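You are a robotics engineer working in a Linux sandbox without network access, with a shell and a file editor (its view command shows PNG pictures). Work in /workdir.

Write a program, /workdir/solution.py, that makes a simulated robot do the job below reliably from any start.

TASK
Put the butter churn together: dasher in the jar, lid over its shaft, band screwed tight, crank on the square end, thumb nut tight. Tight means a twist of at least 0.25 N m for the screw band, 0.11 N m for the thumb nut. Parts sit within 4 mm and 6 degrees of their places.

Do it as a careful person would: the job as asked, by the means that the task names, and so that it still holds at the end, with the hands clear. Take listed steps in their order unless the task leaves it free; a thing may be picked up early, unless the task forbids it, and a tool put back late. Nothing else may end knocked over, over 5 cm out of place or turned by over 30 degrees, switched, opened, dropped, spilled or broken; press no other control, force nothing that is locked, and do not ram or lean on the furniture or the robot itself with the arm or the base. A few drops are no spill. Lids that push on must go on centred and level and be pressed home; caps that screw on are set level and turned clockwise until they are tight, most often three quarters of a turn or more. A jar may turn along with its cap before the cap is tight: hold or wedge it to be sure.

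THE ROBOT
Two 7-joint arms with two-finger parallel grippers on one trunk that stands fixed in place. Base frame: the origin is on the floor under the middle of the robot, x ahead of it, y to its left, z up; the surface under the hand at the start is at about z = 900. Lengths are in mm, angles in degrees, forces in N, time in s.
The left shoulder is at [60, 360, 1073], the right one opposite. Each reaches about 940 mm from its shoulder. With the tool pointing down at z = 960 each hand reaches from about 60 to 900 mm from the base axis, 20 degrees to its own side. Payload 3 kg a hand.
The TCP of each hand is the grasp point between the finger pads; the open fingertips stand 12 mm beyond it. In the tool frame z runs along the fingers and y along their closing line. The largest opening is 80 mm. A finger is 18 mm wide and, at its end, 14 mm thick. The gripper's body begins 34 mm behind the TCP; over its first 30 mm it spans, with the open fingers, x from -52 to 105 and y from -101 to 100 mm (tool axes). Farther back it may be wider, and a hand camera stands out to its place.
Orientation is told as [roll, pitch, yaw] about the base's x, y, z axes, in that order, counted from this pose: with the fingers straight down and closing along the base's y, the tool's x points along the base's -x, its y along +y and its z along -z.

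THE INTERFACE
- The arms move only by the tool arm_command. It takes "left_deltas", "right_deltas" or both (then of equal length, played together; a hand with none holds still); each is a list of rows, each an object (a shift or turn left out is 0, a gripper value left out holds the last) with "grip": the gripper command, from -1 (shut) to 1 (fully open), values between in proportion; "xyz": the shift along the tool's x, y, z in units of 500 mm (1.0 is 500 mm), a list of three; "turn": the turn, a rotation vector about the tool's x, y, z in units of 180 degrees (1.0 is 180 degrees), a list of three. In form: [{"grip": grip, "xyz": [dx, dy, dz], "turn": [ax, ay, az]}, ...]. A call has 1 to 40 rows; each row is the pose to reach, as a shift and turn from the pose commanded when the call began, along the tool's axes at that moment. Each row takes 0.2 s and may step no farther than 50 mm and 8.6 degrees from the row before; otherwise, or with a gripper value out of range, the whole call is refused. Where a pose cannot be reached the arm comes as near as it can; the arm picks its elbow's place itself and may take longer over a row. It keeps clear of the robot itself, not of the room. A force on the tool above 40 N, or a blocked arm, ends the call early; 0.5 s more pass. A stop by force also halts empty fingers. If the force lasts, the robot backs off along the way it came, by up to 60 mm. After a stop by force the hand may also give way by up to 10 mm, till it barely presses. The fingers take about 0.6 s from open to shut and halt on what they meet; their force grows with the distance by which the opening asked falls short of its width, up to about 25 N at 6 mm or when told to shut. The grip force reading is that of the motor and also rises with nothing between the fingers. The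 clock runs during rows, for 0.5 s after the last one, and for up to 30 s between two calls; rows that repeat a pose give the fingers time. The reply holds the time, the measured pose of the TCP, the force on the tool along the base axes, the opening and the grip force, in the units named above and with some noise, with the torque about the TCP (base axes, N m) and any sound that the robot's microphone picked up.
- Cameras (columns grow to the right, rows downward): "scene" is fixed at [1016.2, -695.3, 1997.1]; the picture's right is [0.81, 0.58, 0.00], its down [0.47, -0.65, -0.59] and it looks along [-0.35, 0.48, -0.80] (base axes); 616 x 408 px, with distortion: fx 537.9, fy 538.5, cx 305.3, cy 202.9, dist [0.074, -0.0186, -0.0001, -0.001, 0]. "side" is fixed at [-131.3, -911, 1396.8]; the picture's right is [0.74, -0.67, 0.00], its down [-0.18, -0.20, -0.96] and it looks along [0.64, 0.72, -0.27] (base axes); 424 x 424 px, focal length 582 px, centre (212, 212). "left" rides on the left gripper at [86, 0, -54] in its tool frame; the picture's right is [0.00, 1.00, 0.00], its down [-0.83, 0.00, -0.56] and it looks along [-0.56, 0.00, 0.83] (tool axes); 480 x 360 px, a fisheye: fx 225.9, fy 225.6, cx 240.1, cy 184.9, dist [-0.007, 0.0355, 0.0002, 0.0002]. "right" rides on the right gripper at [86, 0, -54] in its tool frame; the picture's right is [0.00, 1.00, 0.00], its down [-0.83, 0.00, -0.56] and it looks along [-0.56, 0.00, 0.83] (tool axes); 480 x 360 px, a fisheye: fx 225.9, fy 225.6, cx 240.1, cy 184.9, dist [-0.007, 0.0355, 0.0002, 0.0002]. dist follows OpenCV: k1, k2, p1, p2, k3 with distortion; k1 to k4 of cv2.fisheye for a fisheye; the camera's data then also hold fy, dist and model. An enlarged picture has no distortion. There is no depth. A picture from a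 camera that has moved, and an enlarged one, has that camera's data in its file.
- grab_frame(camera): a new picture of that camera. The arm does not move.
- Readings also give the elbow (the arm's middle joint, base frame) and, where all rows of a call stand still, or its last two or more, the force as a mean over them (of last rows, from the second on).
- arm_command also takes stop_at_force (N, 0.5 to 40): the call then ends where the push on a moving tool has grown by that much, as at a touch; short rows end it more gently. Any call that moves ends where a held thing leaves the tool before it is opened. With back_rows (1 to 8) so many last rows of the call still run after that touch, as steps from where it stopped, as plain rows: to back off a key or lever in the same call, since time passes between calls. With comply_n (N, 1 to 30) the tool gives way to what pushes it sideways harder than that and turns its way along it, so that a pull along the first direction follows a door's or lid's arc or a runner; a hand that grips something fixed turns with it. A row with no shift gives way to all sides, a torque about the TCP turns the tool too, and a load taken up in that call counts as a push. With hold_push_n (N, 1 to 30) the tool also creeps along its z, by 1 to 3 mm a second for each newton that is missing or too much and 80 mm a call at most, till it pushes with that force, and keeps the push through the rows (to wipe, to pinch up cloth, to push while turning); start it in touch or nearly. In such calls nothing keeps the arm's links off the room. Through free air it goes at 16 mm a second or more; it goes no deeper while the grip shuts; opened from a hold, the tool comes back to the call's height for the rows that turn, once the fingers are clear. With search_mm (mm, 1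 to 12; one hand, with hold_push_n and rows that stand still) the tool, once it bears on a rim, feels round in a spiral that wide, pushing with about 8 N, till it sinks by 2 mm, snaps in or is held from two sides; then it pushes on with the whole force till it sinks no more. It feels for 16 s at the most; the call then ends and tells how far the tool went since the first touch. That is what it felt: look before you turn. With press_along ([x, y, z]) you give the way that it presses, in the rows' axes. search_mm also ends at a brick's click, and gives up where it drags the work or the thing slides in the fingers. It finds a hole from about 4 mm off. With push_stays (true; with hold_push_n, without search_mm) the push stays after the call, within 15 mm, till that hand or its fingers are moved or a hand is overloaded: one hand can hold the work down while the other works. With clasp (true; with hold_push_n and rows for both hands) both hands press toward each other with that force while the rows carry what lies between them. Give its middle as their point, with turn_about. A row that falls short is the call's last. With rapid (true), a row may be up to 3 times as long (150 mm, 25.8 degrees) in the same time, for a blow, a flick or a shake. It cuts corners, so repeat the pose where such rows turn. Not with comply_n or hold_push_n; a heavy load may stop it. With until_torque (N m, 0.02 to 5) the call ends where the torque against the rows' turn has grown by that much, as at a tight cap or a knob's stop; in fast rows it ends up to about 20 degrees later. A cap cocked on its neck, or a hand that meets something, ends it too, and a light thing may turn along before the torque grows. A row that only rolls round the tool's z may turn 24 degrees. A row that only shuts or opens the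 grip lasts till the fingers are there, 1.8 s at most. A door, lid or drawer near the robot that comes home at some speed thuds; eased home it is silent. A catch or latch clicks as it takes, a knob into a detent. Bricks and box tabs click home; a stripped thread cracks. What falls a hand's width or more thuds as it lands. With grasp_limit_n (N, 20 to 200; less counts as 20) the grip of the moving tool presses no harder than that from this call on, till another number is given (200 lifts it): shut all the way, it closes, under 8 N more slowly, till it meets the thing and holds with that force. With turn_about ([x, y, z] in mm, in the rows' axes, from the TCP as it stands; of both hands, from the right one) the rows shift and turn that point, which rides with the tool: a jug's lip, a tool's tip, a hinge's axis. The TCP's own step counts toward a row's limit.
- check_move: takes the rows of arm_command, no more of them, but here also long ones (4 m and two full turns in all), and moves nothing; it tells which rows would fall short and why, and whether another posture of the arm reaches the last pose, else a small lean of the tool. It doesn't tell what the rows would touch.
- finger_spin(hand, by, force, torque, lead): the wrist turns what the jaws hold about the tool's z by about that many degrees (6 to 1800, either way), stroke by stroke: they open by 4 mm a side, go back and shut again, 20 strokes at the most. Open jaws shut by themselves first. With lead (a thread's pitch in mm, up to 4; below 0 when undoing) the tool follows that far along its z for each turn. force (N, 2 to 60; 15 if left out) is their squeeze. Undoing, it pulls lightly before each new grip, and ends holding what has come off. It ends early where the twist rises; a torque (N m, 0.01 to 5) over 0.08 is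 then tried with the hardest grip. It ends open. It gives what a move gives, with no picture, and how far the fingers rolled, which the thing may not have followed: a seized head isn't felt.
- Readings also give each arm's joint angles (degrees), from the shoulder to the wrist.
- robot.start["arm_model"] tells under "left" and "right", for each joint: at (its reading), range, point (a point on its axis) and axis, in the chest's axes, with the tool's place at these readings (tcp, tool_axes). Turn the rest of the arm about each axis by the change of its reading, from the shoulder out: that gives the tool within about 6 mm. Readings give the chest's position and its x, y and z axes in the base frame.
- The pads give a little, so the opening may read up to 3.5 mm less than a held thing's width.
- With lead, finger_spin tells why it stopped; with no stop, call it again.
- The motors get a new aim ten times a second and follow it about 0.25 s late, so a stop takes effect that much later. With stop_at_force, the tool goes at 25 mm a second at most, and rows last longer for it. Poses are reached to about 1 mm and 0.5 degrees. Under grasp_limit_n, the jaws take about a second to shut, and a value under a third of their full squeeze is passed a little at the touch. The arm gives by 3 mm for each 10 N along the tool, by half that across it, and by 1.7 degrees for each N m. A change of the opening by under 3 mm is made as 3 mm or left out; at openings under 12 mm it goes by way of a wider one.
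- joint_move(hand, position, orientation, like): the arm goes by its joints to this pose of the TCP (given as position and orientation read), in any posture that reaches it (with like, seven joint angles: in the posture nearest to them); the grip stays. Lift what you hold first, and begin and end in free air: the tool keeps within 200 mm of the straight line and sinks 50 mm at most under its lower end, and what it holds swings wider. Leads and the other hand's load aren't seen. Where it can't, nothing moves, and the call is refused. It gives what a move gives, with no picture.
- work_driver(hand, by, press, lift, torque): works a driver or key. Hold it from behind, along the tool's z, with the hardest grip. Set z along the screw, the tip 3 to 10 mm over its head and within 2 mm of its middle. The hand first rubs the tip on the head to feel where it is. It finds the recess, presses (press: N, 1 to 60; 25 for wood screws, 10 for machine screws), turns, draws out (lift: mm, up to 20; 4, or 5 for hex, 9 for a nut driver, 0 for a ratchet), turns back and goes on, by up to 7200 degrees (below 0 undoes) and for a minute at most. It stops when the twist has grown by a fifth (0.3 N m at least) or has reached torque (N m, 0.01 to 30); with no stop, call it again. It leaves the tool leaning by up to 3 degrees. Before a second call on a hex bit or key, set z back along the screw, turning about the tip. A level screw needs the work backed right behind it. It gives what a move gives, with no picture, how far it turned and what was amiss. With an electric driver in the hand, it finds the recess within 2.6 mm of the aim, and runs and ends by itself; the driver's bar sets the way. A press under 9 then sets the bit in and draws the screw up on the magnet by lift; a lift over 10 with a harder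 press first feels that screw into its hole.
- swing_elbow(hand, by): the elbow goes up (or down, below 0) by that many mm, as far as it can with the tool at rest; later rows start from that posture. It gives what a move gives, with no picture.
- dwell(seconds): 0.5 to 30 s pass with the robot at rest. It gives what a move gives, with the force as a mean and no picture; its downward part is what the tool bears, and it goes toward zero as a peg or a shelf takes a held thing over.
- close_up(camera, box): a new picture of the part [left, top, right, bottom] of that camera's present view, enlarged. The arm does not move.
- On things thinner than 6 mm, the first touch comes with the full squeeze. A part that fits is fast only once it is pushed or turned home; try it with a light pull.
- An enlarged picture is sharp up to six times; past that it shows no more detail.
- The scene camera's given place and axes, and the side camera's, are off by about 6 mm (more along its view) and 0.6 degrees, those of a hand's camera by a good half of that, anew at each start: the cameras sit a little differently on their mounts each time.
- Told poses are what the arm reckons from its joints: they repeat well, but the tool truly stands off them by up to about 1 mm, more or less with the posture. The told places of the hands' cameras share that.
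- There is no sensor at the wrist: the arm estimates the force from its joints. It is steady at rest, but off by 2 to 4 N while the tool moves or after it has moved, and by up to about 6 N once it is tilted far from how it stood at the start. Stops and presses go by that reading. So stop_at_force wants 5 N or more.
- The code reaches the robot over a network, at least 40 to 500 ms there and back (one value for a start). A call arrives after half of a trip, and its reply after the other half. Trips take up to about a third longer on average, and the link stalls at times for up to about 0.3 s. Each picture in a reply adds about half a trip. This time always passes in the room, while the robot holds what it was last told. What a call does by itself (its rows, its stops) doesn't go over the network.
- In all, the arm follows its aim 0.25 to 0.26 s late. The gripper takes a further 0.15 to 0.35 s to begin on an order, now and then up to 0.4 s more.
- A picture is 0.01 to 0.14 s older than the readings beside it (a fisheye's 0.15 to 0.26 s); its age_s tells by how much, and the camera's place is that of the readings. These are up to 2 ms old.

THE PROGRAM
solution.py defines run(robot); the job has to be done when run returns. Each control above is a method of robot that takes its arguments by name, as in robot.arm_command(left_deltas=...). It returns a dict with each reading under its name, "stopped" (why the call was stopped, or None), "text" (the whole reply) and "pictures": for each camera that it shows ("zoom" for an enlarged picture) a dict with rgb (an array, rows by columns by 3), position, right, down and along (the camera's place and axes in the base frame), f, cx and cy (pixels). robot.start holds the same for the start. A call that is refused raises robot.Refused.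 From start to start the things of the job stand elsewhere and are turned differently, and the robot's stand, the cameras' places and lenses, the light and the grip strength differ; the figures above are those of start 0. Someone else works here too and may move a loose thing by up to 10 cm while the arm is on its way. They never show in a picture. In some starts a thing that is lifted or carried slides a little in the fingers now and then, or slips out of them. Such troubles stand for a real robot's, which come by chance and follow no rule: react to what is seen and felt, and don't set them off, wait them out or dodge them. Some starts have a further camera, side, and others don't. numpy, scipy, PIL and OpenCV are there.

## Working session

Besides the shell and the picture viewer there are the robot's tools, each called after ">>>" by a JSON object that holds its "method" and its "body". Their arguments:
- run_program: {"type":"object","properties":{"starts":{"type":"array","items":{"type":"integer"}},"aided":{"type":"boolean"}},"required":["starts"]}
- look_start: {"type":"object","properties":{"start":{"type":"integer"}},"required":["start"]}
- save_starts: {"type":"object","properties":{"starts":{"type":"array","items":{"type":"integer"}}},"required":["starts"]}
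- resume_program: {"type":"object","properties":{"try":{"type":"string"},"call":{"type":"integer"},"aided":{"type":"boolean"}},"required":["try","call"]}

Start 0 reads:
time_s: 0.0
left_position: [516.5, 123.1, 1186.7]
left_orientation: [0.0, 0.0, 0.0]
left_force: [0.0, 0.0, 0.0]
left_moment: [0.0, 0.0, 0.0]
left_grip_width: 79.9
left_grip_force: 0.1
left_joint angles: [17.2, -8.8, 9.4, 111.4, 1.5, 77.3, 26.2]
left_elbow: [86.0, 338.0, 1398.2]
right_position: [617.4, -289.1, 1189.2]
right_orientation: [0.0, 0.0, -0.1]
right_force: [0.0, 0.0, 0.0]
right_moment: [0.0, 0.0, 0.0]
right_grip_width: 79.9
right_grip_force: 0.0
right_joint angles: [5.1, -0.2, 2.2, 101.3, 0.0, 78.9, 7.3]
right_elbow: [141.1, -350.0, 1388.9]
chest position: [0.0, 0.1, 1073.0]
chest axes: [[1.0, -0.0002, 0.0], [0.0002, 1.0, 0.0], [0.0, 0.0, 1.0]]
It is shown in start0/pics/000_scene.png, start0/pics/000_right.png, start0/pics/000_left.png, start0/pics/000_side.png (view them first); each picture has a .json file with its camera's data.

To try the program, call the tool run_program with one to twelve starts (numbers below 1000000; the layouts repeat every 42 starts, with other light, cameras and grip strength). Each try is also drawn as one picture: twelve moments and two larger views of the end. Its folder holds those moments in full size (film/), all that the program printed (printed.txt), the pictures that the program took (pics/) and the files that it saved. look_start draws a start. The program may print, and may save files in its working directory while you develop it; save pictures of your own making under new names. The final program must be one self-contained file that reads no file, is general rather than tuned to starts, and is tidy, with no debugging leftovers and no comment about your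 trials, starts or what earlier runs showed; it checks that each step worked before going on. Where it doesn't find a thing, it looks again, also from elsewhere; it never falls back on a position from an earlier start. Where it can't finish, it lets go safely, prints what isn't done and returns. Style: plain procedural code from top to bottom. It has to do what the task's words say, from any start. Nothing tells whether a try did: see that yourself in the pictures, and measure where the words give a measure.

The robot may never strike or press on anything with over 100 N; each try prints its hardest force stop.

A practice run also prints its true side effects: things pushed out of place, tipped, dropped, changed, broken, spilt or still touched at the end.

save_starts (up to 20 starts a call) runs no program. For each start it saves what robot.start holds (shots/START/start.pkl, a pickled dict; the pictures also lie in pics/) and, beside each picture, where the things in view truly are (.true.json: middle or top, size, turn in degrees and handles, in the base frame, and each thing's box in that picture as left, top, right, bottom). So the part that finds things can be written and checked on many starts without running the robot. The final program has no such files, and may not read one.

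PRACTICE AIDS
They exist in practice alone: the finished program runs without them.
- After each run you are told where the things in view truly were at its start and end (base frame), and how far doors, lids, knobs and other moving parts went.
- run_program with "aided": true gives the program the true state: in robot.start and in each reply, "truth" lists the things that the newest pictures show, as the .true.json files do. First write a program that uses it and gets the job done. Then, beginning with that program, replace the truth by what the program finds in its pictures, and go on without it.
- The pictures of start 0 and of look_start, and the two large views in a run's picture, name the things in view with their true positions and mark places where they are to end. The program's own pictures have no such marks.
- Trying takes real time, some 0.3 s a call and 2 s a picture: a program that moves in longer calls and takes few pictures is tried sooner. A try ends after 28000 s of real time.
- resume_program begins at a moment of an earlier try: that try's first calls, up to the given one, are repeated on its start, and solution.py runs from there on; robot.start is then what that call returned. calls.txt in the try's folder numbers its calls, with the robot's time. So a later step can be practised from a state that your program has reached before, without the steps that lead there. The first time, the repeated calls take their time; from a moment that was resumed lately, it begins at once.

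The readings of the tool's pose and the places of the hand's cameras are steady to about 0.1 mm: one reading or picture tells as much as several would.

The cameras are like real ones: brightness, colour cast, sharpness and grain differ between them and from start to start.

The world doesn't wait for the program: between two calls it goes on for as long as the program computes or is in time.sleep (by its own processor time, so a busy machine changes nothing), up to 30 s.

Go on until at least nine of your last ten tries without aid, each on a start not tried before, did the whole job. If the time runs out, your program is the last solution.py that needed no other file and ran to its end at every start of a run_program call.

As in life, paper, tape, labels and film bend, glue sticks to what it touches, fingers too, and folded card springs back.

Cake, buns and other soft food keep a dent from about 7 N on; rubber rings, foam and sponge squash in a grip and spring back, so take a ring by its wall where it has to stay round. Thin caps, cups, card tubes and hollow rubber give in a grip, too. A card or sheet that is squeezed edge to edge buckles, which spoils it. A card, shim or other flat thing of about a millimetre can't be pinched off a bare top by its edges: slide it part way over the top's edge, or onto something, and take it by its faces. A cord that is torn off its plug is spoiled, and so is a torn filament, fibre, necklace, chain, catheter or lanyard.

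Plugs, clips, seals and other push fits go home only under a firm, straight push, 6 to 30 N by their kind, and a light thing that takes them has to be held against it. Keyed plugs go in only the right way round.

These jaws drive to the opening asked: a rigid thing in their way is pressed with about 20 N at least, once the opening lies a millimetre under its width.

```bash
cd /workdir; ls -laR . | head -50; cat start0/pics/*.json; python3 -c "import cv2, scipy, numpy; print(cv2.__version__, scipy.__version__, numpy.__version__)"; nproc; free -g
```

```text
.:
total 16
drwxr-xr-x  4 agent agent 4096 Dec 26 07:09 .
drwxr-xr-x 22 root  root  4096 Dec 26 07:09 ..
drwxr-xr-x  2 agent agent 4096 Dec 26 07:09 pics
drwxr-xr-x  3 agent agent 4096 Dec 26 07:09 start0

./pics:
total 8
drwxr-xr-x 2 agent agent 4096 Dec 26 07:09 .
drwxr-xr-x 4 agent agent 4096 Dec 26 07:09 ..

./start0:
total 12
drwxr-xr-x 3 agent agent 4096 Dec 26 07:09 .
drwxr-xr-x 4 agent agent 4096 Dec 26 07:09 ..
drwxr-xr-x 2 agent agent 4096 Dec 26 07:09 pics

./start0/pics:
total 1212
drwxr-xr-x 2 agent agent   4096 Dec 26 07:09 .
drwxr-xr-x 3 agent agent   4096 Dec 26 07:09 ..
-rw-r--r-- 1 agent agent    265 Jan  1  1970 000_left.json
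-rw-r--r-- 1 agent agent 236981 Jan  1  1970 000_left.png
-rw-r--r-- 1 agent agent    270 Jan  1  1970 000_right.json
-rw-r--r-- 1 agent agent 262825 Jan  1  1970 000_right.png
-rw-r--r-- 1 agent agent    275 Jan  1  1970 000_scene.json
-rw-r--r-- 1 agent agent 393847 Jan  1  1970 000_scene.png
-rw-r--r-- 1 agent agent    196 Jan  1  1970 000_side.json
-rw-r--r-- 1 agent agent 314519 Jan  1  1970 000_side.png
{"position": [429.9, 122.5, 1240.0], "right": [0.0006, 1.0, 0.0006], "down": [0.8271, -0.001, 0.562], "along": [0.562, 0.0002, -0.8271], "f": 225.9, "cx": 240.1, "cy": 184.9, "fy": 225.6, "dist": [-0.007, 0.0355, 0.0002, 0.0002], "model": "fisheye", "age_s": 0.227}{"position": [530.9, -289.9, 1242.2], "right": [0.0013, 1.0, -0.0004], "down": [0.8269, -0.0008, 0.5622], "along": [0.5622, -0.001, -0.8269], "f": 225.9, "cx": 240.1, "cy": 184.9, "fy": 225.6, "dist": [-0.007, 0.0355, 0.0002, 0.0002], "model": "fisheye", "age_s": 0.176}{"position": [1016.2, -695.3, 1997.1], "right": [0.8131, 0.5821, 0.0], "down": [0.4685, -0.6544, -0.5935], "along": [-0.3455, 0.4825, -0.8049], "f": 537.9, "cx": 305.3, "cy": 202.9, "fy": 538.5, "dist": [0.074, -0.0186, -0.0001, -0.001, 0], "model": "radial", "age_s": 0.131}{"position": [-131.3, -911.0, 1396.8], "right": [0.743, -0.6693, 0.0], "down": [-0.179, -0.1987, -0.9636], "along": [0.6449, 0.7159, -0.2675], "f": 582.5, "cx": 212.0, "cy": 212.0, "age_s": 0.104}4.12.0 1.16.1 2.3.5
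2
               total        used        free      shared  buff/cache   available
Mem:               3           0           3           0           0           3
Swap:              0           0           0
```

View /workdir/start0/pics/000_scene.png

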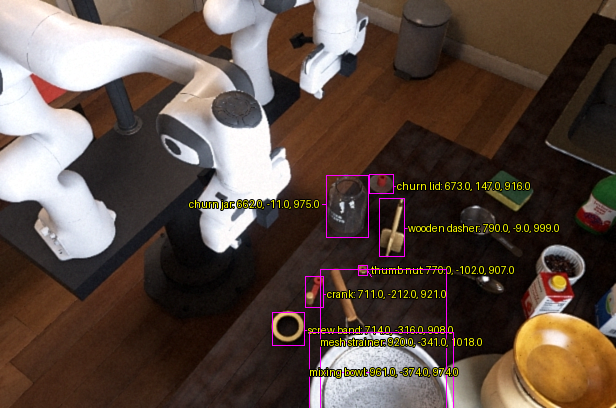

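View /workdir/start0/pics/000_right.png

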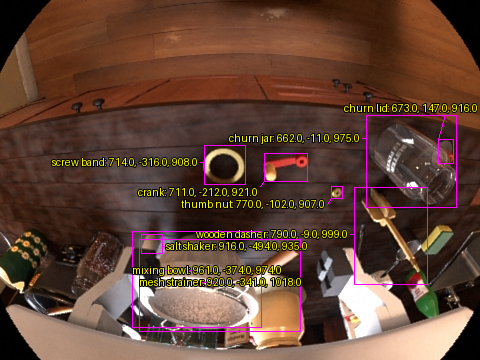

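View /workdir/start0/pics/000_left.png

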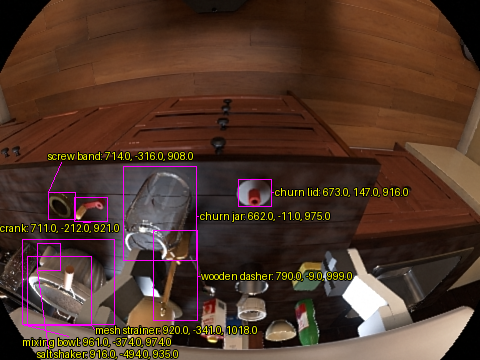

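View /workdir/start0/pics/000_side.png

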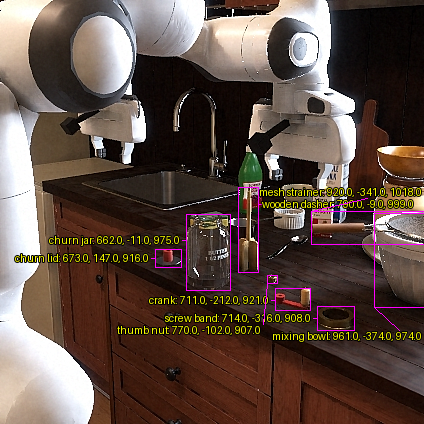

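>>> {"method": "save_starts", "body": {"starts": [0,1,2,3,4,5,6,7,8,9,10,11,12,13,14,15,16,17,18,19]}}

```text
shots/0: start.pkl, pics/000_scene.true.json, pics/000_right.true.json, pics/000_left.true.json, pics/000_side.true.json
shots/1: start.pkl, pics/000_scene.true.json, pics/000_right.true.json, pics/000_left.true.json, pics/000_side.true.json
shots/2: start.pkl, pics/000_scene.true.json, pics/000_right.true.json, pics/000_left.true.json, pics/000_side.true.json
shots/3: start.pkl, pics/000_scene.true.json, pics/000_right.true.json, pics/000_left.true.json, pics/000_side.true.json
shots/4: start.pkl, pics/000_scene.true.json, pics/000_right.true.json, pics/000_left.true.json, pics/000_side.true.json
shots/5: start.pkl, pics/000_scene.true.json, pics/000_right.true.json, pics/000_left.true.json, pics/000_side.true.json
shots/6: start.pkl, pics/000_scene.true.json, pics/000_right.true.json, pics/000_left.true.json, pics/000_side.true.json
shots/7: start.pkl, pics/000_scene.true.json, pics/000_right.true.json, pics/000_left.true.json, pics/000_side.true.json
shots/8: start.pkl, pics/000_scene.true.json, pics/000_right.true.json, pics/000_left.true.json, pics/000_side.true.json
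shots/9: start.pkl, pics/000_scene.true.json, pics/000_right.true.json, pics/000_left.true.json, pics/000_side.true.json
shots/10: start.pkl, pics/000_scene.true.json, pics/000_right.true.json, pics/000_left.true.json, pics/000_side.true.json
shots/11: start.pkl, pics/000_scene.true.json, pics/000_right.true.json, pics/000_left.true.json, pics/000_side.true.json
shots/12: start.pkl, pics/000_scene.true.json, pics/000_right.true.json, pics/000_left.true.json, pics/000_side.true.json
shots/13: start.pkl, pics/000_scene.true.json, pics/000_right.true.json, pics/000_left.true.json, pics/000_side.true.json
shots/14: start.pkl, pics/000_scene.true.json, pics/000_right.true.json, pics/000_left.true.json, pics/000_side.true.json
shots/15: start.pkl, pics/000_scene.true.json, pics/000_right.true.json, pics/000_left.true.json, pics/000_side.true.json
shots/16: start.pkl, pics/000_scene.true.json, pics/000_right.true.json, pics/000_left.true.json, pics/000_side.true.json
shots/17: start.pkl, pics/000_scene.true.json, pics/000_right.true.json, pics/000_left.true.json, pics/000_side.true.json
shots/18: start.pkl, pics/000_scene.true.json, pics/000_right.true.json, pics/000_left.true.json, pics/000_side.true.json
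shots/19: start.pkl, pics/000_scene.true.json, pics/000_right.true.json, pics/000_left.true.json, pics/000_side.true.json
```

```bash
cd /workdir; ls -R shots/0; cat shots/0/pics/000_right.true.json; echo; python3 -c "
import pickle,numpy as np
s=pickle.load(open('shots/0/start.pkl','rb'))
for k,v in s.items():
    if k=='pictures':
        for c,p in v.items(): print(c,{a:(b if a!='rgb' else b.shape) for a,b in p.items()})
    else: print(k,':',v)
"
```

```text
shots/0:
pics
start.pkl

shots/0/pics:
000_left.json
000_left.png
000_left.true.json
000_right.json
000_right.png
000_right.true.json
000_scene.json
000_scene.png
000_scene.true.json
000_side.json
000_side.png
000_side.true.json
{"time_s": 0.0, "things": [{"name": "churn jar", "centre": [662.0, -11.0, 975.0], "size": [94.0, 94.0, 150.0], "yaw": -11.0, "tilt": 0, "foot_top_z": [900.0, 1050.0], "box": [366, 115, 456, 207]}, {"name": "wooden dasher", "centre": [790.0, -9.0, 999.0], "size": [51.0, 51.0, 198.0], "yaw": 105.0, "tilt": 0, "foot_top_z": [900.0, 1097.0], "box": [354, 187, 427, 284]}, {"name": "churn lid", "centre": [673.0, 147.0, 916.0], "size": [62.0, 62.0, 32.0], "yaw": -155.0, "tilt": 0, "foot_top_z": [900.0, 932.0], "box": [438, 139, 453, 163]}, {"name": "crank", "centre": [711.0, -212.0, 921.0], "size": [74.0, 19.0, 42.0], "yaw": -76.0, "tilt": 0, "foot_top_z": [900.0, 942.0], "box": [264, 153, 307, 181]}, {"name": "screw band", "centre": [714.0, -316.0, 908.0], "size": [69.0, 69.0, 16.0], "yaw": 101.0, "tilt": 0, "foot_top_z": [900.0, 916.0], "box": [204, 145, 245, 184]}, {"name": "thumb nut", "centre": [770.0, -102.0, 907.0], "size": [21.0, 21.0, 14.0], "yaw": -138.0, "tilt": 0, "foot_top_z": [900.0, 914.0], "box": [331, 186, 342, 198]}, {"name": "mesh strainer", "centre": [920.0, -341.0, 1018.0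], "size": [409.0, 208.0, 85.0], "yaw": -38.0, "tilt": 0, "foot_top_z": [975.0, 1061.0], "box": [139, 239, 300, 331]}, {"name": "mixing bowl", "centre": [961.0, -374.0, 974.0], "size": [244.0, 240.0, 149.0], "yaw": -90.0, "tilt": 0, "foot_top_z": [900.0, 1049.0], "box": [132, 231, 261, 327]}, {"name": "salt shaker", "centre": [916.0, -494.0, 935.0], "size": [38.0, 38.0, 70.0], "yaw": -90.0, "tilt": 0, "foot_top_z": [900.0, 970.0], "box": [141, 234, 162, 253]}]}
stopped : None
text : time_s: 0.0
left_position: [516.5, 123.1, 1186.7]
left_orientation: [0.0, 0.0, 0.0]
left_force: [0.0, 0.0, 0.0]
left_moment: [0.0, 0.0, 0.0]
left_grip_width: 79.9
left_grip_force: 0.1
left_joint angles: [17.2, -8.8, 9.4, 111.4, 1.5, 77.3, 26.2]
left_elbow: [86.0, 338.0, 1398.2]
right_position: [617.4, -289.1, 1189.2]
right_orientation: [0.0, 0.0, -0.1]
right_force: [0.0, 0.0, 0.0]
right_moment: [0.0, 0.0, 0.0]
right_grip_width: 79.9
right_grip_force: 0.0
right_joint angles: [5.1, -0.2, 2.2, 101.3, 0.0, 78.9, 7.3]
right_elbow: [141.1, -350.0, 1388.9]
chest position: [0.0, 0.1, 1073.0]
chest axes: [[1.0, -0.0002, 0.0], [0.0002, 1.0, 0.0], [0.0, 0.0, 1.0]]
time_s : 0.0
left_position : [516.5, 123.1, 1186.7]
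left_orientation : [0.0, 0.0, 0.0]
left_force : [0.0, 0.0, 0.0]
left_moment : [0.0, 0.0, 0.0]
left_grip_width : 79.9
left_grip_force : 0.1
left_joint angles : [17.2, -8.8, 9.4, 111.4, 1.5, 77.3, 26.2]
left_elbow : [86.0, 338.0, 1398.2]
right_position : [617.4, -289.1, 1189.2]
right_orientation : [0.0, 0.0, -0.1]
right_force : [0.0, 0.0, 0.0]
right_moment : [0.0, 0.0, 0.0]
right_grip_width : 79.9
right_grip_force : 0.0
right_joint angles : [5.1, -0.2, 2.2, 101.3, 0.0, 78.9, 7.3]
right_elbow : [141.1, -350.0, 1388.9]
chest position : [0.0, 0.1, 1073.0]
chest axes : [[1.0, -0.0002, 0.0], [0.0002, 1.0, 0.0], [0.0, 0.0, 1.0]]
scene {'position': array([1016.2, -695.3, 1997.1]), 'right': array([0.8131, 0.5821, 0.    ]), 'down': array([ 0.4685, -0.6544, -0.5935]), 'along': array([-0.3455,  0.4825, -0.8049]), 'f': 537.9, 'cx': 305.3, 'cy': 202.9, 'fy': 538.5, 'dist': array([ 0.074 , -0.0186, -0.0001, -0.001 ,  0.    ]), 'model': 'radial', 'age_s': 0.131, 'rgb': (408, 616, 3)}
right {'position': array([ 530.9, -289.9, 1242.2]), 'right': array([ 1.3e-03,  1.0e+00, -4.0e-04]), 'down': array([ 8.269e-01, -8.000e-04,  5.622e-01]), 'along': array([ 0.5622, -0.001 , -0.8269]), 'f': 225.9, 'cx': 240.1, 'cy': 184.9, 'fy': 225.6, 'dist': array([-0.007 ,  0.0355,  0.0002,  0.0002]), 'model': 'fisheye', 'age_s': 0.176, 'rgb': (360, 480, 3)}
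left {'position': array([ 429.9,  122.5, 1240. ]), 'right': array([6.e-04, 1.e+00, 6.e-04]), 'down': array([ 0.8271, -0.001 ,  0.562 ]), 'along': array([ 5.620e-01,  2.000e-04, -8.271e-01]), 'f': 225.9, 'cx': 240.1, 'cy': 184.9, 'fy': 225.6, 'dist': array([-0.007 ,  0.0355,  0.0002,  0.0002]), 'model': 'fisheye', 'age_s': 0.227, 'rgb': (360, 480, 3)}
side {'position': array([-131.3, -911. , 1396.8]), 'right': array([ 0.743 , -0.6693,  0.    ]), 'down': array([-0.179 , -0.1987, -0.9636]), 'along': array([ 0.6449,  0.7159, -0.2675]), 'f': 582.5, 'cx': 212.0, 'cy': 212.0, 'age_s': 0.104, 'rgb': (424, 424, 3)}
arm_model : {'left': {'at': [17.23, -8.84, 9.44, 111.44, 1.49, 77.32, 26.22], 'range': [[-164.0, 164.0], [-99.0, 99.0], [-164.0, 164.0], [6.0, 174.0], [-164.0, 164.0], [-33.0, 179.0], [-209.0, 119.0]], 'point': [[60.0, 360.0, 0.0], [60.0, 360.0, 0.0], [13.6, 374.4, 312.2], [86.4, 337.6, 324.8], [437.7, 162.1, 320.7], [437.7, 162.1, 320.7], [516.6, 123.2, 213.6]], 'axis': [[0.0, 0.0, -1.0], [0.2963, 0.9551, 0.0], [0.1468, -0.0455, -0.9881], [0.4471, 0.8941, 0.0252], [-0.875, 0.4313, 0.2201], [0.4421, 0.8969, -0.0001], [0.0006, -0.0002, 1.0]], 'slides': [False, False, False, False, False, False, False], 'tcp': [516.5, 123.2, 113.6], 'tool_axes': [[-1.0, 0.0004, 0.0006], [0.0004, 1.0, 0.0002], [-0.0006, 0.0002, -1.0]]}, 'right': {'at': [5.09, -0.2, 2.16, 101.32, 0.0, 78.92, 7.31], 'range': [[-164.0, 164.0], [-99.0, 99.0], [-164.0, 164.0], [6.0, 174.0], [-164.0, 164.0], [-33.0, 179.0], [-209.0, 119.0]], 'point': [[60.0, -360.0, 0.0], [60.0, -360.0, 0.0], [58.9, -360.1, 316.0], [140.8, -349.7, 316.3], [530.3, -300.2, 323.1], [530.3, -300.2, 323.1], [617.6, -289.1, 216.1]], 'axis': [[0.0, 0.0, 1.0], [-0.0886, 0.9961, 0.0], [-0.0034, -0.0003, 1.0], [-0.1261, 0.992, -0.0001],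 [0.9734, 0.1237, -0.193], [-0.1261, 0.992, -0.0001], [-0.0007, -0.0002, -1.0]], 'slides': [False, False, False, False, False, False, False], 'tcp': [617.5, -289.1, 116.1], 'tool_axes': [[-1.0, 0.0011, 0.0007], [0.0011, 1.0, -0.0002], [-0.0007, -0.0002, -1.0]]}}
```

>>> {"method": "save_starts", "body": {"starts": [20,21,22,23,24,25,26,27,28,29]}}

```text
shots/20: start.pkl, pics/000_scene.true.json, pics/000_right.true.json, pics/000_left.true.json, pics/000_side.true.json
shots/21: start.pkl, pics/000_scene.true.json, pics/000_right.true.json, pics/000_left.true.json, pics/000_side.true.json
shots/22: start.pkl, pics/000_scene.true.json, pics/000_right.true.json, pics/000_left.true.json, pics/000_side.true.json
shots/23: start.pkl, pics/000_scene.true.json, pics/000_right.true.json, pics/000_left.true.json, pics/000_side.true.json
shots/24: start.pkl, pics/000_scene.true.json, pics/000_right.true.json, pics/000_left.true.json, pics/000_side.true.json
shots/25: start.pkl, pics/000_scene.true.json, pics/000_right.true.json, pics/000_left.true.json, pics/000_side.true.json
shots/26: start.pkl, pics/000_scene.true.json, pics/000_right.true.json, pics/000_left.true.json, pics/000_side.true.json
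shots/27: start.pkl, pics/000_scene.true.json, pics/000_right.true.json, pics/000_left.true.json, pics/000_side.true.json
shots/28: start.pkl, pics/000_scene.true.json, pics/000_right.true.json, pics/000_left.true.json, pics/000_side.true.json
shots/29: start.pkl, pics/000_scene.true.json, pics/000_right.true.json, pics/000_left.true.json, pics/000_side.true.json
```

```bash
cd /workdir; cat > lst.py <<'E'
import pickle,json,glob,sys,os
for i in range(30):
    s=pickle.load(open(f'shots/{i}/start.pkl','rb'))
    T={}
    for f in glob.glob(f'shots/{i}/pics/*.true.json'):
        for t in json.load(open(f))['things']: T[t['name']]=t
    print('==',i,s['left_position'],s['left_orientation'],s['right_position'],s['right_orientation'],s['chest position'],list(s['pictures']), s['pictures']['scene']['position'])
    for n in sorted(T):
        t=T[n]; print('   ',n,t['centre'],t['size'],t['yaw'],t['tilt'],t['foot_top_z'])
E
python3 lst.py | head -200
```

```text
== 0 [516.5, 123.1, 1186.7] [0.0, 0.0, 0.0] [617.4, -289.1, 1189.2] [0.0, 0.0, -0.1] [0.0, 0.1, 1073.0] ['scene', 'right', 'left', 'side'] [1016.2 -695.3 1997.1]
    churn jar [662.0, -11.0, 975.0] [94.0, 94.0, 150.0] -11.0 0 [900.0, 1050.0]
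    churn lid [673.0, 147.0, 916.0] [62.0, 62.0, 32.0] -155.0 0 [900.0, 932.0]
    crank [711.0, -212.0, 921.0] [74.0, 19.0, 42.0] -76.0 0 [900.0, 942.0]
    mesh strainer [920.0, -341.0, 1018.0] [409.0, 208.0, 85.0] -38.0 0 [975.0, 1061.0]
    mixing bowl [961.0, -374.0, 974.0] [244.0, 240.0, 149.0] -90.0 0 [900.0, 1049.0]
    salt shaker [916.0, -494.0, 935.0] [38.0, 38.0, 70.0] -90.0 0 [900.0, 970.0]
    screw band [714.0, -316.0, 908.0] [69.0, 69.0, 16.0] 101.0 0 [900.0, 916.0]
    thumb nut [770.0, -102.0, 907.0] [21.0, 21.0, 14.0] -138.0 0 [900.0, 914.0]
    wooden dasher [790.0, -9.0, 999.0] [51.0, 51.0, 198.0] 105.0 0 [900.0, 1097.0]
== 1 [545.4, 180.4, 1279.8] [0.0, 0.0, 0.0] [464.9, -226.1, 1189.9] [0.0, 0.0, 0.0] [-0.1, -0.1, 1073.1] ['scene', 'right', 'left', 'side'] [ 963.4  327.  1677.5]
    churn jar [688.0, -37.0, 975.0] [94.0, 94.0, 150.0] -37.0 0 [900.0, 1050.0]
    churn lid [689.0, 125.0, 916.0] [62.0, 62.0, 32.0] -8.0 0 [900.0, 932.0]
    crank [809.0, -8.0, 921.0] [74.0, 19.0, 42.0] 76.0 0 [900.0, 942.0]
    screw band [757.0, -218.0, 908.0] [69.0, 69.0, 16.0] 145.0 0 [900.0, 916.0]
    thumb nut [706.0, -318.0, 907.0] [21.0, 21.0, 14.0] -170.0 0 [900.0, 914.0]
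    wooden dasher [779.0, 82.0, 999.0] [51.0, 51.0, 198.0] -76.0 0 [900.0, 1097.0]
== 2 [485.0, 275.5, 1190.0] [-0.2, 0.2, -0.5] [582.4, -140.1, 1195.7] [0.0, 0.0, 0.0] [-0.0, 0.0, 1072.9] ['scene', 'right', 'left', 'side'] [ 956.2  772.9 1986.5]
    churn jar [755.0, 25.0, 975.0] [94.0, 94.0, 150.0] -86.0 0 [900.0, 1050.0]
    churn lid [773.0, 282.0, 916.0] [62.0, 62.0, 32.0] 91.0 0 [900.0, 932.0]
    crank [701.0, -130.0, 921.0] [74.0, 19.0, 42.0] 80.0 0 [900.0, 942.0]
    screw band [796.0, -121.0, 908.0] [69.0, 69.0, 16.0] -30.0 0 [900.0, 916.0]
    thumb nut [907.0, -127.0, 907.0] [21.0, 21.0, 14.0] 124.0 0 [900.0, 914.0]
    wooden dasher [769.0, 181.0, 999.0] [51.0, 51.0, 198.0] 115.0 0 [900.0, 1097.0]
== 3 [601.9, 243.6, 1265.8] [0.0, 0.0, 0.0] [515.3, -193.3, 1264.5] [-0.1, -0.1, 0.1] [-0.0, -0.1, 1073.0] ['scene', 'right', 'left', 'side'] [ 813.6 -485.5 1626.4]
    churn jar [508.0, 197.0, 975.0] [94.0, 94.0, 150.0] -30.0 0 [900.0, 1050.0]
    churn lid [667.0, -127.0, 916.0] [62.0, 62.0, 32.0] 69.0 0 [900.0, 932.0]
    crank [590.0, -37.0, 921.0] [74.0, 19.0, 42.0] 38.0 0 [900.0, 942.0]
    measuring cup [820.0, 140.0, 926.0] [165.0, 78.0, 52.0] -15.0 0 [900.0, 952.0]
    mesh strainer [770.0, -341.0, 1018.0] [409.0, 208.0, 85.0] -38.0 0 [975.0, 1061.0]
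    screw band [541.0, -216.0, 908.0] [69.0, 69.0, 16.0] -53.0 0 [900.0, 916.0]Traceback (most recent call last):
  File "/workdir/lst.py", line 9, in <module>
    t=T[n]; print('   ',n,t['centre'],t['size'],t['yaw'],t['tilt'],t['foot_top_z'])
                                      ~^^^^^^^^
KeyError: 'size'
```

```bash
cd /workdir; cat > lst.py <<'E'
import pickle,json,glob,sys,os
P=['churn jar','wooden dasher','churn lid','screw band','crank','thumb nut']
for i in range(30):
    s=pickle.load(open(f'shots/{i}/start.pkl','rb'))
    T={}
    for f in glob.glob(f'shots/{i}/pics/*.true.json'):
        for t in json.load(open(f))['things']: T[t['name']]=t
    r=lambda v:[int(x) for x in v]
    print('==',i,r(s['left_position']),r(s['right_position']),int(s['chest position'][2]),'side' in s['pictures'], r(s['pictures']['scene']['position']))
    print('   ',' '.join(f"{n.split()[-1]}{r(T[n]['centre'])}y{int(T[n]['yaw'])}" if n in T else n+'?' for n in P))
    print('    ',[ (n,T[n].get('size')) for n in P if n in T and T[n].get('size') not in ([94,94,150],[51,51,198],[62,62,32],[69,69,16],[74,19,42],[21,21,14])], [n for n in T if n not in P])
E
python3 lst.py
```

```text
== 0 [516, 123, 1186] [617, -289, 1189] 1073 True [1016, -695, 1997]
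    jar[662, -11, 975]y-11 dasher[790, -9, 999]y105 lid[673, 147, 916]y-155 band[714, -316, 908]y101 crank[711, -212, 921]y-76 nut[770, -102, 907]y-138
     [] ['mesh strainer', 'mixing bowl', 'salt shaker']
== 1 [545, 180, 1279] [464, -226, 1189] 1073 True [963, 327, 1677]
    jar[688, -37, 975]y-37 dasher[779, 82, 999]y-76 lid[689, 125, 916]y-8 band[757, -218, 908]y145 crank[809, -8, 921]y76 nut[706, -318, 907]y-170
     [] []
== 2 [485, 275, 1190] [582, -140, 1195] 1072 True [956, 772, 1986]
    jar[755, 25, 975]y-86 dasher[769, 181, 999]y115 lid[773, 282, 916]y91 band[796, -121, 908]y-30 crank[701, -130, 921]y80 nut[907, -127, 907]y124
     [] []
== 3 [601, 243, 1265] [515, -193, 1264] 1073 True [813, -485, 1626]
    jar[508, 197, 975]y-30 dasher[586, 72, 999]y-49 lid[667, -127, 916]y69 band[541, -216, 908]y-53 crank[590, -37, 921]y38 nut[667, -13, 907]y59
     [] ['measuring cup', 'mesh strainer', 'sponge']
== 4 [602, 211, 1197] [470, -265, 1273] 1073 True [887, -388, 1710]
    jar[733, -99, 975]y131 dasher[651, 134, 999]y-163 lid[652, 39, 916]y-64 band[611, -108, 908]y90 crank[793, 65, 921]y71 nut[658, -260, 907]y61
     [] ['sponge', 'measuring cup']
== 5 [582, 193, 1278] [548, -301, 1191] 1072 True [1067, -241, 1763]
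    jar[762, -71, 975]y131 dasher[686, 194, 999]y30 lid[725, 82, 916]y102 band[697, -225, 908]y164 crank[788, -281, 921]y-90 nut[709, -351, 907]y32
     [] ['mesh strainer']
== 6 [519, 120, 1271] [472, -211, 1222] 1073 True [809, 427, 1675]
    jar[669, -41, 975]y-1 dasher[644, 192, 999]y-140 lid[577, 89, 916]y116 band[617, -189, 908]y7 crank[565, -7, 921]y-73 nut[578, -115, 907]y-103
     [] ['mesh strainer']
== 7 [590, 325, 1206] [521, -80, 1188] 1073 True [767, 469, 1736]
    jar[611, 155, 975]y11 dasher[587, 48, 999]y-39 lid[603, 294, 916]y31 band[561, -187, 908]y-125 crank[546, -66, 921]y-145 nut[682, 45, 907]y30
     [] ['measuring cup', 'mesh strainer', 'sponge', 'mixing bowl', 'spoon']
== 8 [608, 263, 1269] [549, -293, 1245] 1072 True [1087, -346, 1693]
    jar[649, 1, 975]y151 dasher[721, 129, 999]y-111 lid[591, 168, 916]y-93 band[735, -184, 908]y174 crank[738, -310, 921]y-41 nut[746, -63, 907]y12
     [] ['mesh strainer']
== 9 [497, 300, 1241] [474, -98, 1229] 1073 True [944, -377, 1616]
    jar[555, 68, 975]y49 dasher[644, 200, 999]y55 lid[545, 256, 916]y-159 band[597, -171, 908]y-41 crank[675, 84, 921]y71 nut[578, -47, 907]y15
     [] ['mesh strainer', 'measuring cup']
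== 10 [511, 227, 1221] [540, -119, 1278] 1073 True [1032, -429, 1560]
    jar[590, 56, 975]y-163 dasher[693, 120, 999]y-172 lid[649, 251, 916]y146 band[614, -152, 908]y81 crank[584, -269, 921]y72 nut[678, -32, 907]y25
     [] ['mesh strainer', 'measuring cup']
== 11 [613, 240, 1242] [469, -238, 1235] 1072 True [136, 574, 1551]
    jar[661, -7, 975]y96 dasher[647, 239, 999]y8 lid[573, 105, 916]y31 band[659, -301, 908]y-157 crank[673, -115, 921]y-147 nut[649, 103, 907]y140
     [] ['measuring cup', 'sponge', 'mesh strainer']
== 12 [554, 340, 1216] [493, -171, 1242] 1073 True [1007, -190, 1739]
    jar[761, 63, 975]y-3 dasher[827, 176, 999]y-155 lid[742, 276, 916]y126 band[652, -133, 908]y176 crank[757, -97, 921]y14 nut[725, -168, 907]y-49
     [] []
== 13 [612, 269, 1208] [505, -251, 1226] 1073 True [1079, -281, 1652]
    jar[672, 7, 975]y135 dasher[731, 138, 999]y72 lid[613, 131, 916]y-114 band[605, -120, 908]y-6 crank[700, -175, 921]y-167 nut[597, -304, 907]y-74
     [] ['sponge', 'measuring cup', 'mesh strainer']
== 14 [459, 266, 1212] [505, -223, 1275] 1073 True [914, -382, 1673]
    jar[592, 46, 975]y-114 dasher[672, 161, 999]y-3 lid[520, 207, 916]y14 band[583, -233, 908]y-26 crank[698, -120, 921]y-92 nut[534, -95, 907]y-6
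     [] ['mesh strainer', 'mixing bowl', 'measuring cup']
== 15 [520, 134, 1239] [463, -292, 1275] 1072 True [1050, 438, 1990]
    jar[636, -123, 975]y-12 dasher[757, 49, 999]y60 lid[662, 141, 916]y-40 band[756, -120, 908]y166 crank[624, -342, 921]y100 nut[796, -247, 907]y130
     [] []
== 16 [468, 247, 1214] [513, -215, 1236] 1072 True [889, 530, 1619]
    jar[719, -54, 975]y45 dasher[580, -92, 999]y149 lid[733, 202, 916]y108 band[632, 105, 908]y-120 crank[639, -187, 921]y-9 nut[737, -266, 907]y127
     [] []
== 17 [504, 346, 1255] [598, -111, 1256] 1073 True [833, 488, 1720]
    jar[586, 279, 975]y171 dasher[701, 246, 999]y33 lid[593, 171, 916]y-174 band[610, 13, 908]y-180 crank[669, -204, 921]y83 nut[749, 43, 907]y-38
     [] ['mesh strainer', 'mixing bowl']
== 18 [505, 285, 1223] [558, -161, 1225] 1072 True [956, 481, 1711]
    jar[752, 45, 975]y-178 dasher[809, 200, 999]y-115 lid[705, 208, 916]y-40 band[809, -241, 908]y40 crank[896, -177, 921]y71 nut[810, -335, 907]y62
     [] []
== 19 [608, 230, 1267] [528, -284, 1215] 1073 True [283, 578, 1545]
    jar[573, 4, 975]y-18 dasher[595, 117, 999]y162 lid[596, -183, 916]y-10 band[684, -73, 908]y176 crank[711, -228, 921]y91 nut[732, 13, 907]y14
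     [] ['mesh strainer', 'measuring cup', 'mixing bowl', 'sponge']
== 20 [648, 201, 1212] [459, -244, 1192] 1073 True [1183, -943, 2169]
    jar[537, 13, 975]y52 dasher[661, 24, 999]y143 lid[550, 129, 916]y-97 band[547, -232, 908]y21 crank[606, -314, 921]y20 nut[527, -127, 907]y67
     [] ['measuring cup', 'sponge', 'mesh strainer', 'spoon', 'lid', 'mixing bowl', 'heavy cream carton', 'top drawer', 'raisin dish', 'salt shaker']
== 21 [481, 224, 1226] [473, -230, 1201] 1073 True [1302, -545, 1690]
    jar[609, 13, 975]y71 dasher[739, -18, 999]y-112 lid[562, 141, 916]y104 band[603, -175, 908]y-28 crank[711, -126, 921]y-1 nut[688, 119, 907]y109
     [] ['mesh strainer']
== 22 [480, 64, 1288] [456, -385, 1192] 1072 True [1037, -285, 1687]
    jar[645, -34, 975]y95 dasher[679, 81, 999]y149 lid[623, -178, 916]y157 band[583, -351, 908]y59 crank[725, -235, 921]y-13 nut[531, -91, 907]y-162
     [] ['mesh strainer']
== 23 [508, 109, 1193] [459, -262, 1240] 1073 True [901, 263, 1731]
    jar[709, -19, 975]y-172 dasher[645, 132, 999]y-78 lid[689, -149, 916]y-165 band[637, -273, 908]y-133 crank[613, -102, 921]y67 nut[765, -266, 907]y118
     [] []
== 24 [570, 344, 1191] [560, -104, 1197] 1073 True [1075, -296, 1501]
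    jar[583, 160, 975]y12 dasher[677, 325, 999]y-154 lid[691, 158, 916]y-170 band[620, -93, 908]y-146 crank[636, -4, 921]y5 nut[621, 58, 907]y59
     [] ['mesh strainer', 'measuring cup', 'sponge', 'mixing bowl']
== 25 [486, 307, 1229] [561, -174, 1258] 1072 True [1182, -326, 1534]
    jar[710, 81, 975]y-42 dasher[793, 309, 999]y-110 lid[830, 168, 916]y180 band[752, -49, 908]y21 crank[889, 13, 921]y-110 nut[820, -130, 907]y76
     [] []
== 26 [484, 268, 1199] [566, -160, 1269] 1073 True [976, -426, 1677]
    jar[620, 140, 975]y-173 dasher[677, 0, 999]y59 lid[639, 261, 916]y-121 band[699, -119, 908]y149 crank[582, -312, 921]y-97 nut[574, -61, 907]y-47
     [] ['mesh strainer']
== 27 [653, 160, 1203] [465, -230, 1259] 1073 True [860, -554, 1709]
    jar[711, 1, 975]y-67 dasher[688, 238, 999]y-8 lid[676, 151, 916]y57 band[663, -328, 908]y-165 crank[692, -145, 921]y39 nut[603, -200, 907]y-112
     [] ['measuring cup', 'spoon', 'sponge']
== 28 [619, 175, 1240] [551, -341, 1213] 1073 True [843, 414, 1632]
    jar[663, -98, 975]y-90 dasher[574, 4, 999]y0 lid[679, 82, 916]y-123 band[619, -290, 908]y-25 crank[757, -193, 921]y174 nut[537, -138, 907]y111
     [] ['mesh strainer', 'measuring cup', 'mixing bowl', 'sponge', 'salt shaker']
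== 29 [601, 234, 1262] [583, -141, 1202] 1073 True [849, -330, 1750]
    jar[695, 54, 975]y3 dasher[687, 306, 999]y53 lid[663, 166, 916]y54 band[639, -98, 908]y-179 crank[728, -64, 921]y-149 nut[745, -161, 907]y142
     [] ['mesh strainer', 'mixing bowl', 'measuring cup']
```

```bash
cd /workdir; mkdir -p v; cat > mont.py <<'E'
import pickle,cv2,numpy as np,sys
cam=sys.argv[1]; ids=[int(x) for x in sys.argv[3:]]
ims=[]
for i in ids:
    s=pickle.load(open(f'shots/{i}/start.pkl','rb'))
    im=s['pictures'][cam]['rgb'][:,:,::-1].copy()
    im=cv2.resize(im,(616,int(616*im.shape[0]/im.shape[1])))
    c=np.zeros((462,616,3),np.uint8); c[:min(462,im.shape[0])]=im[:462]
    cv2.putText(c,str(i),(5,25),0,0.8,(0,255,255),2)
    ims.append(c)
while len(ims)%3: ims.append(np.zeros_like(ims[0]))
cv2.imwrite(sys.argv[2],np.vstack([np.hstack(ims[i:i+3]) for i in range(0,len(ims),3)]))
E
python3 mont.py scene v/m1.png 1 2 3 4 5 6 7 8 9; python3 mont.py right v/m2.png 1 2 3 4 5 6 7 8 9
```

```text
(no output)
```

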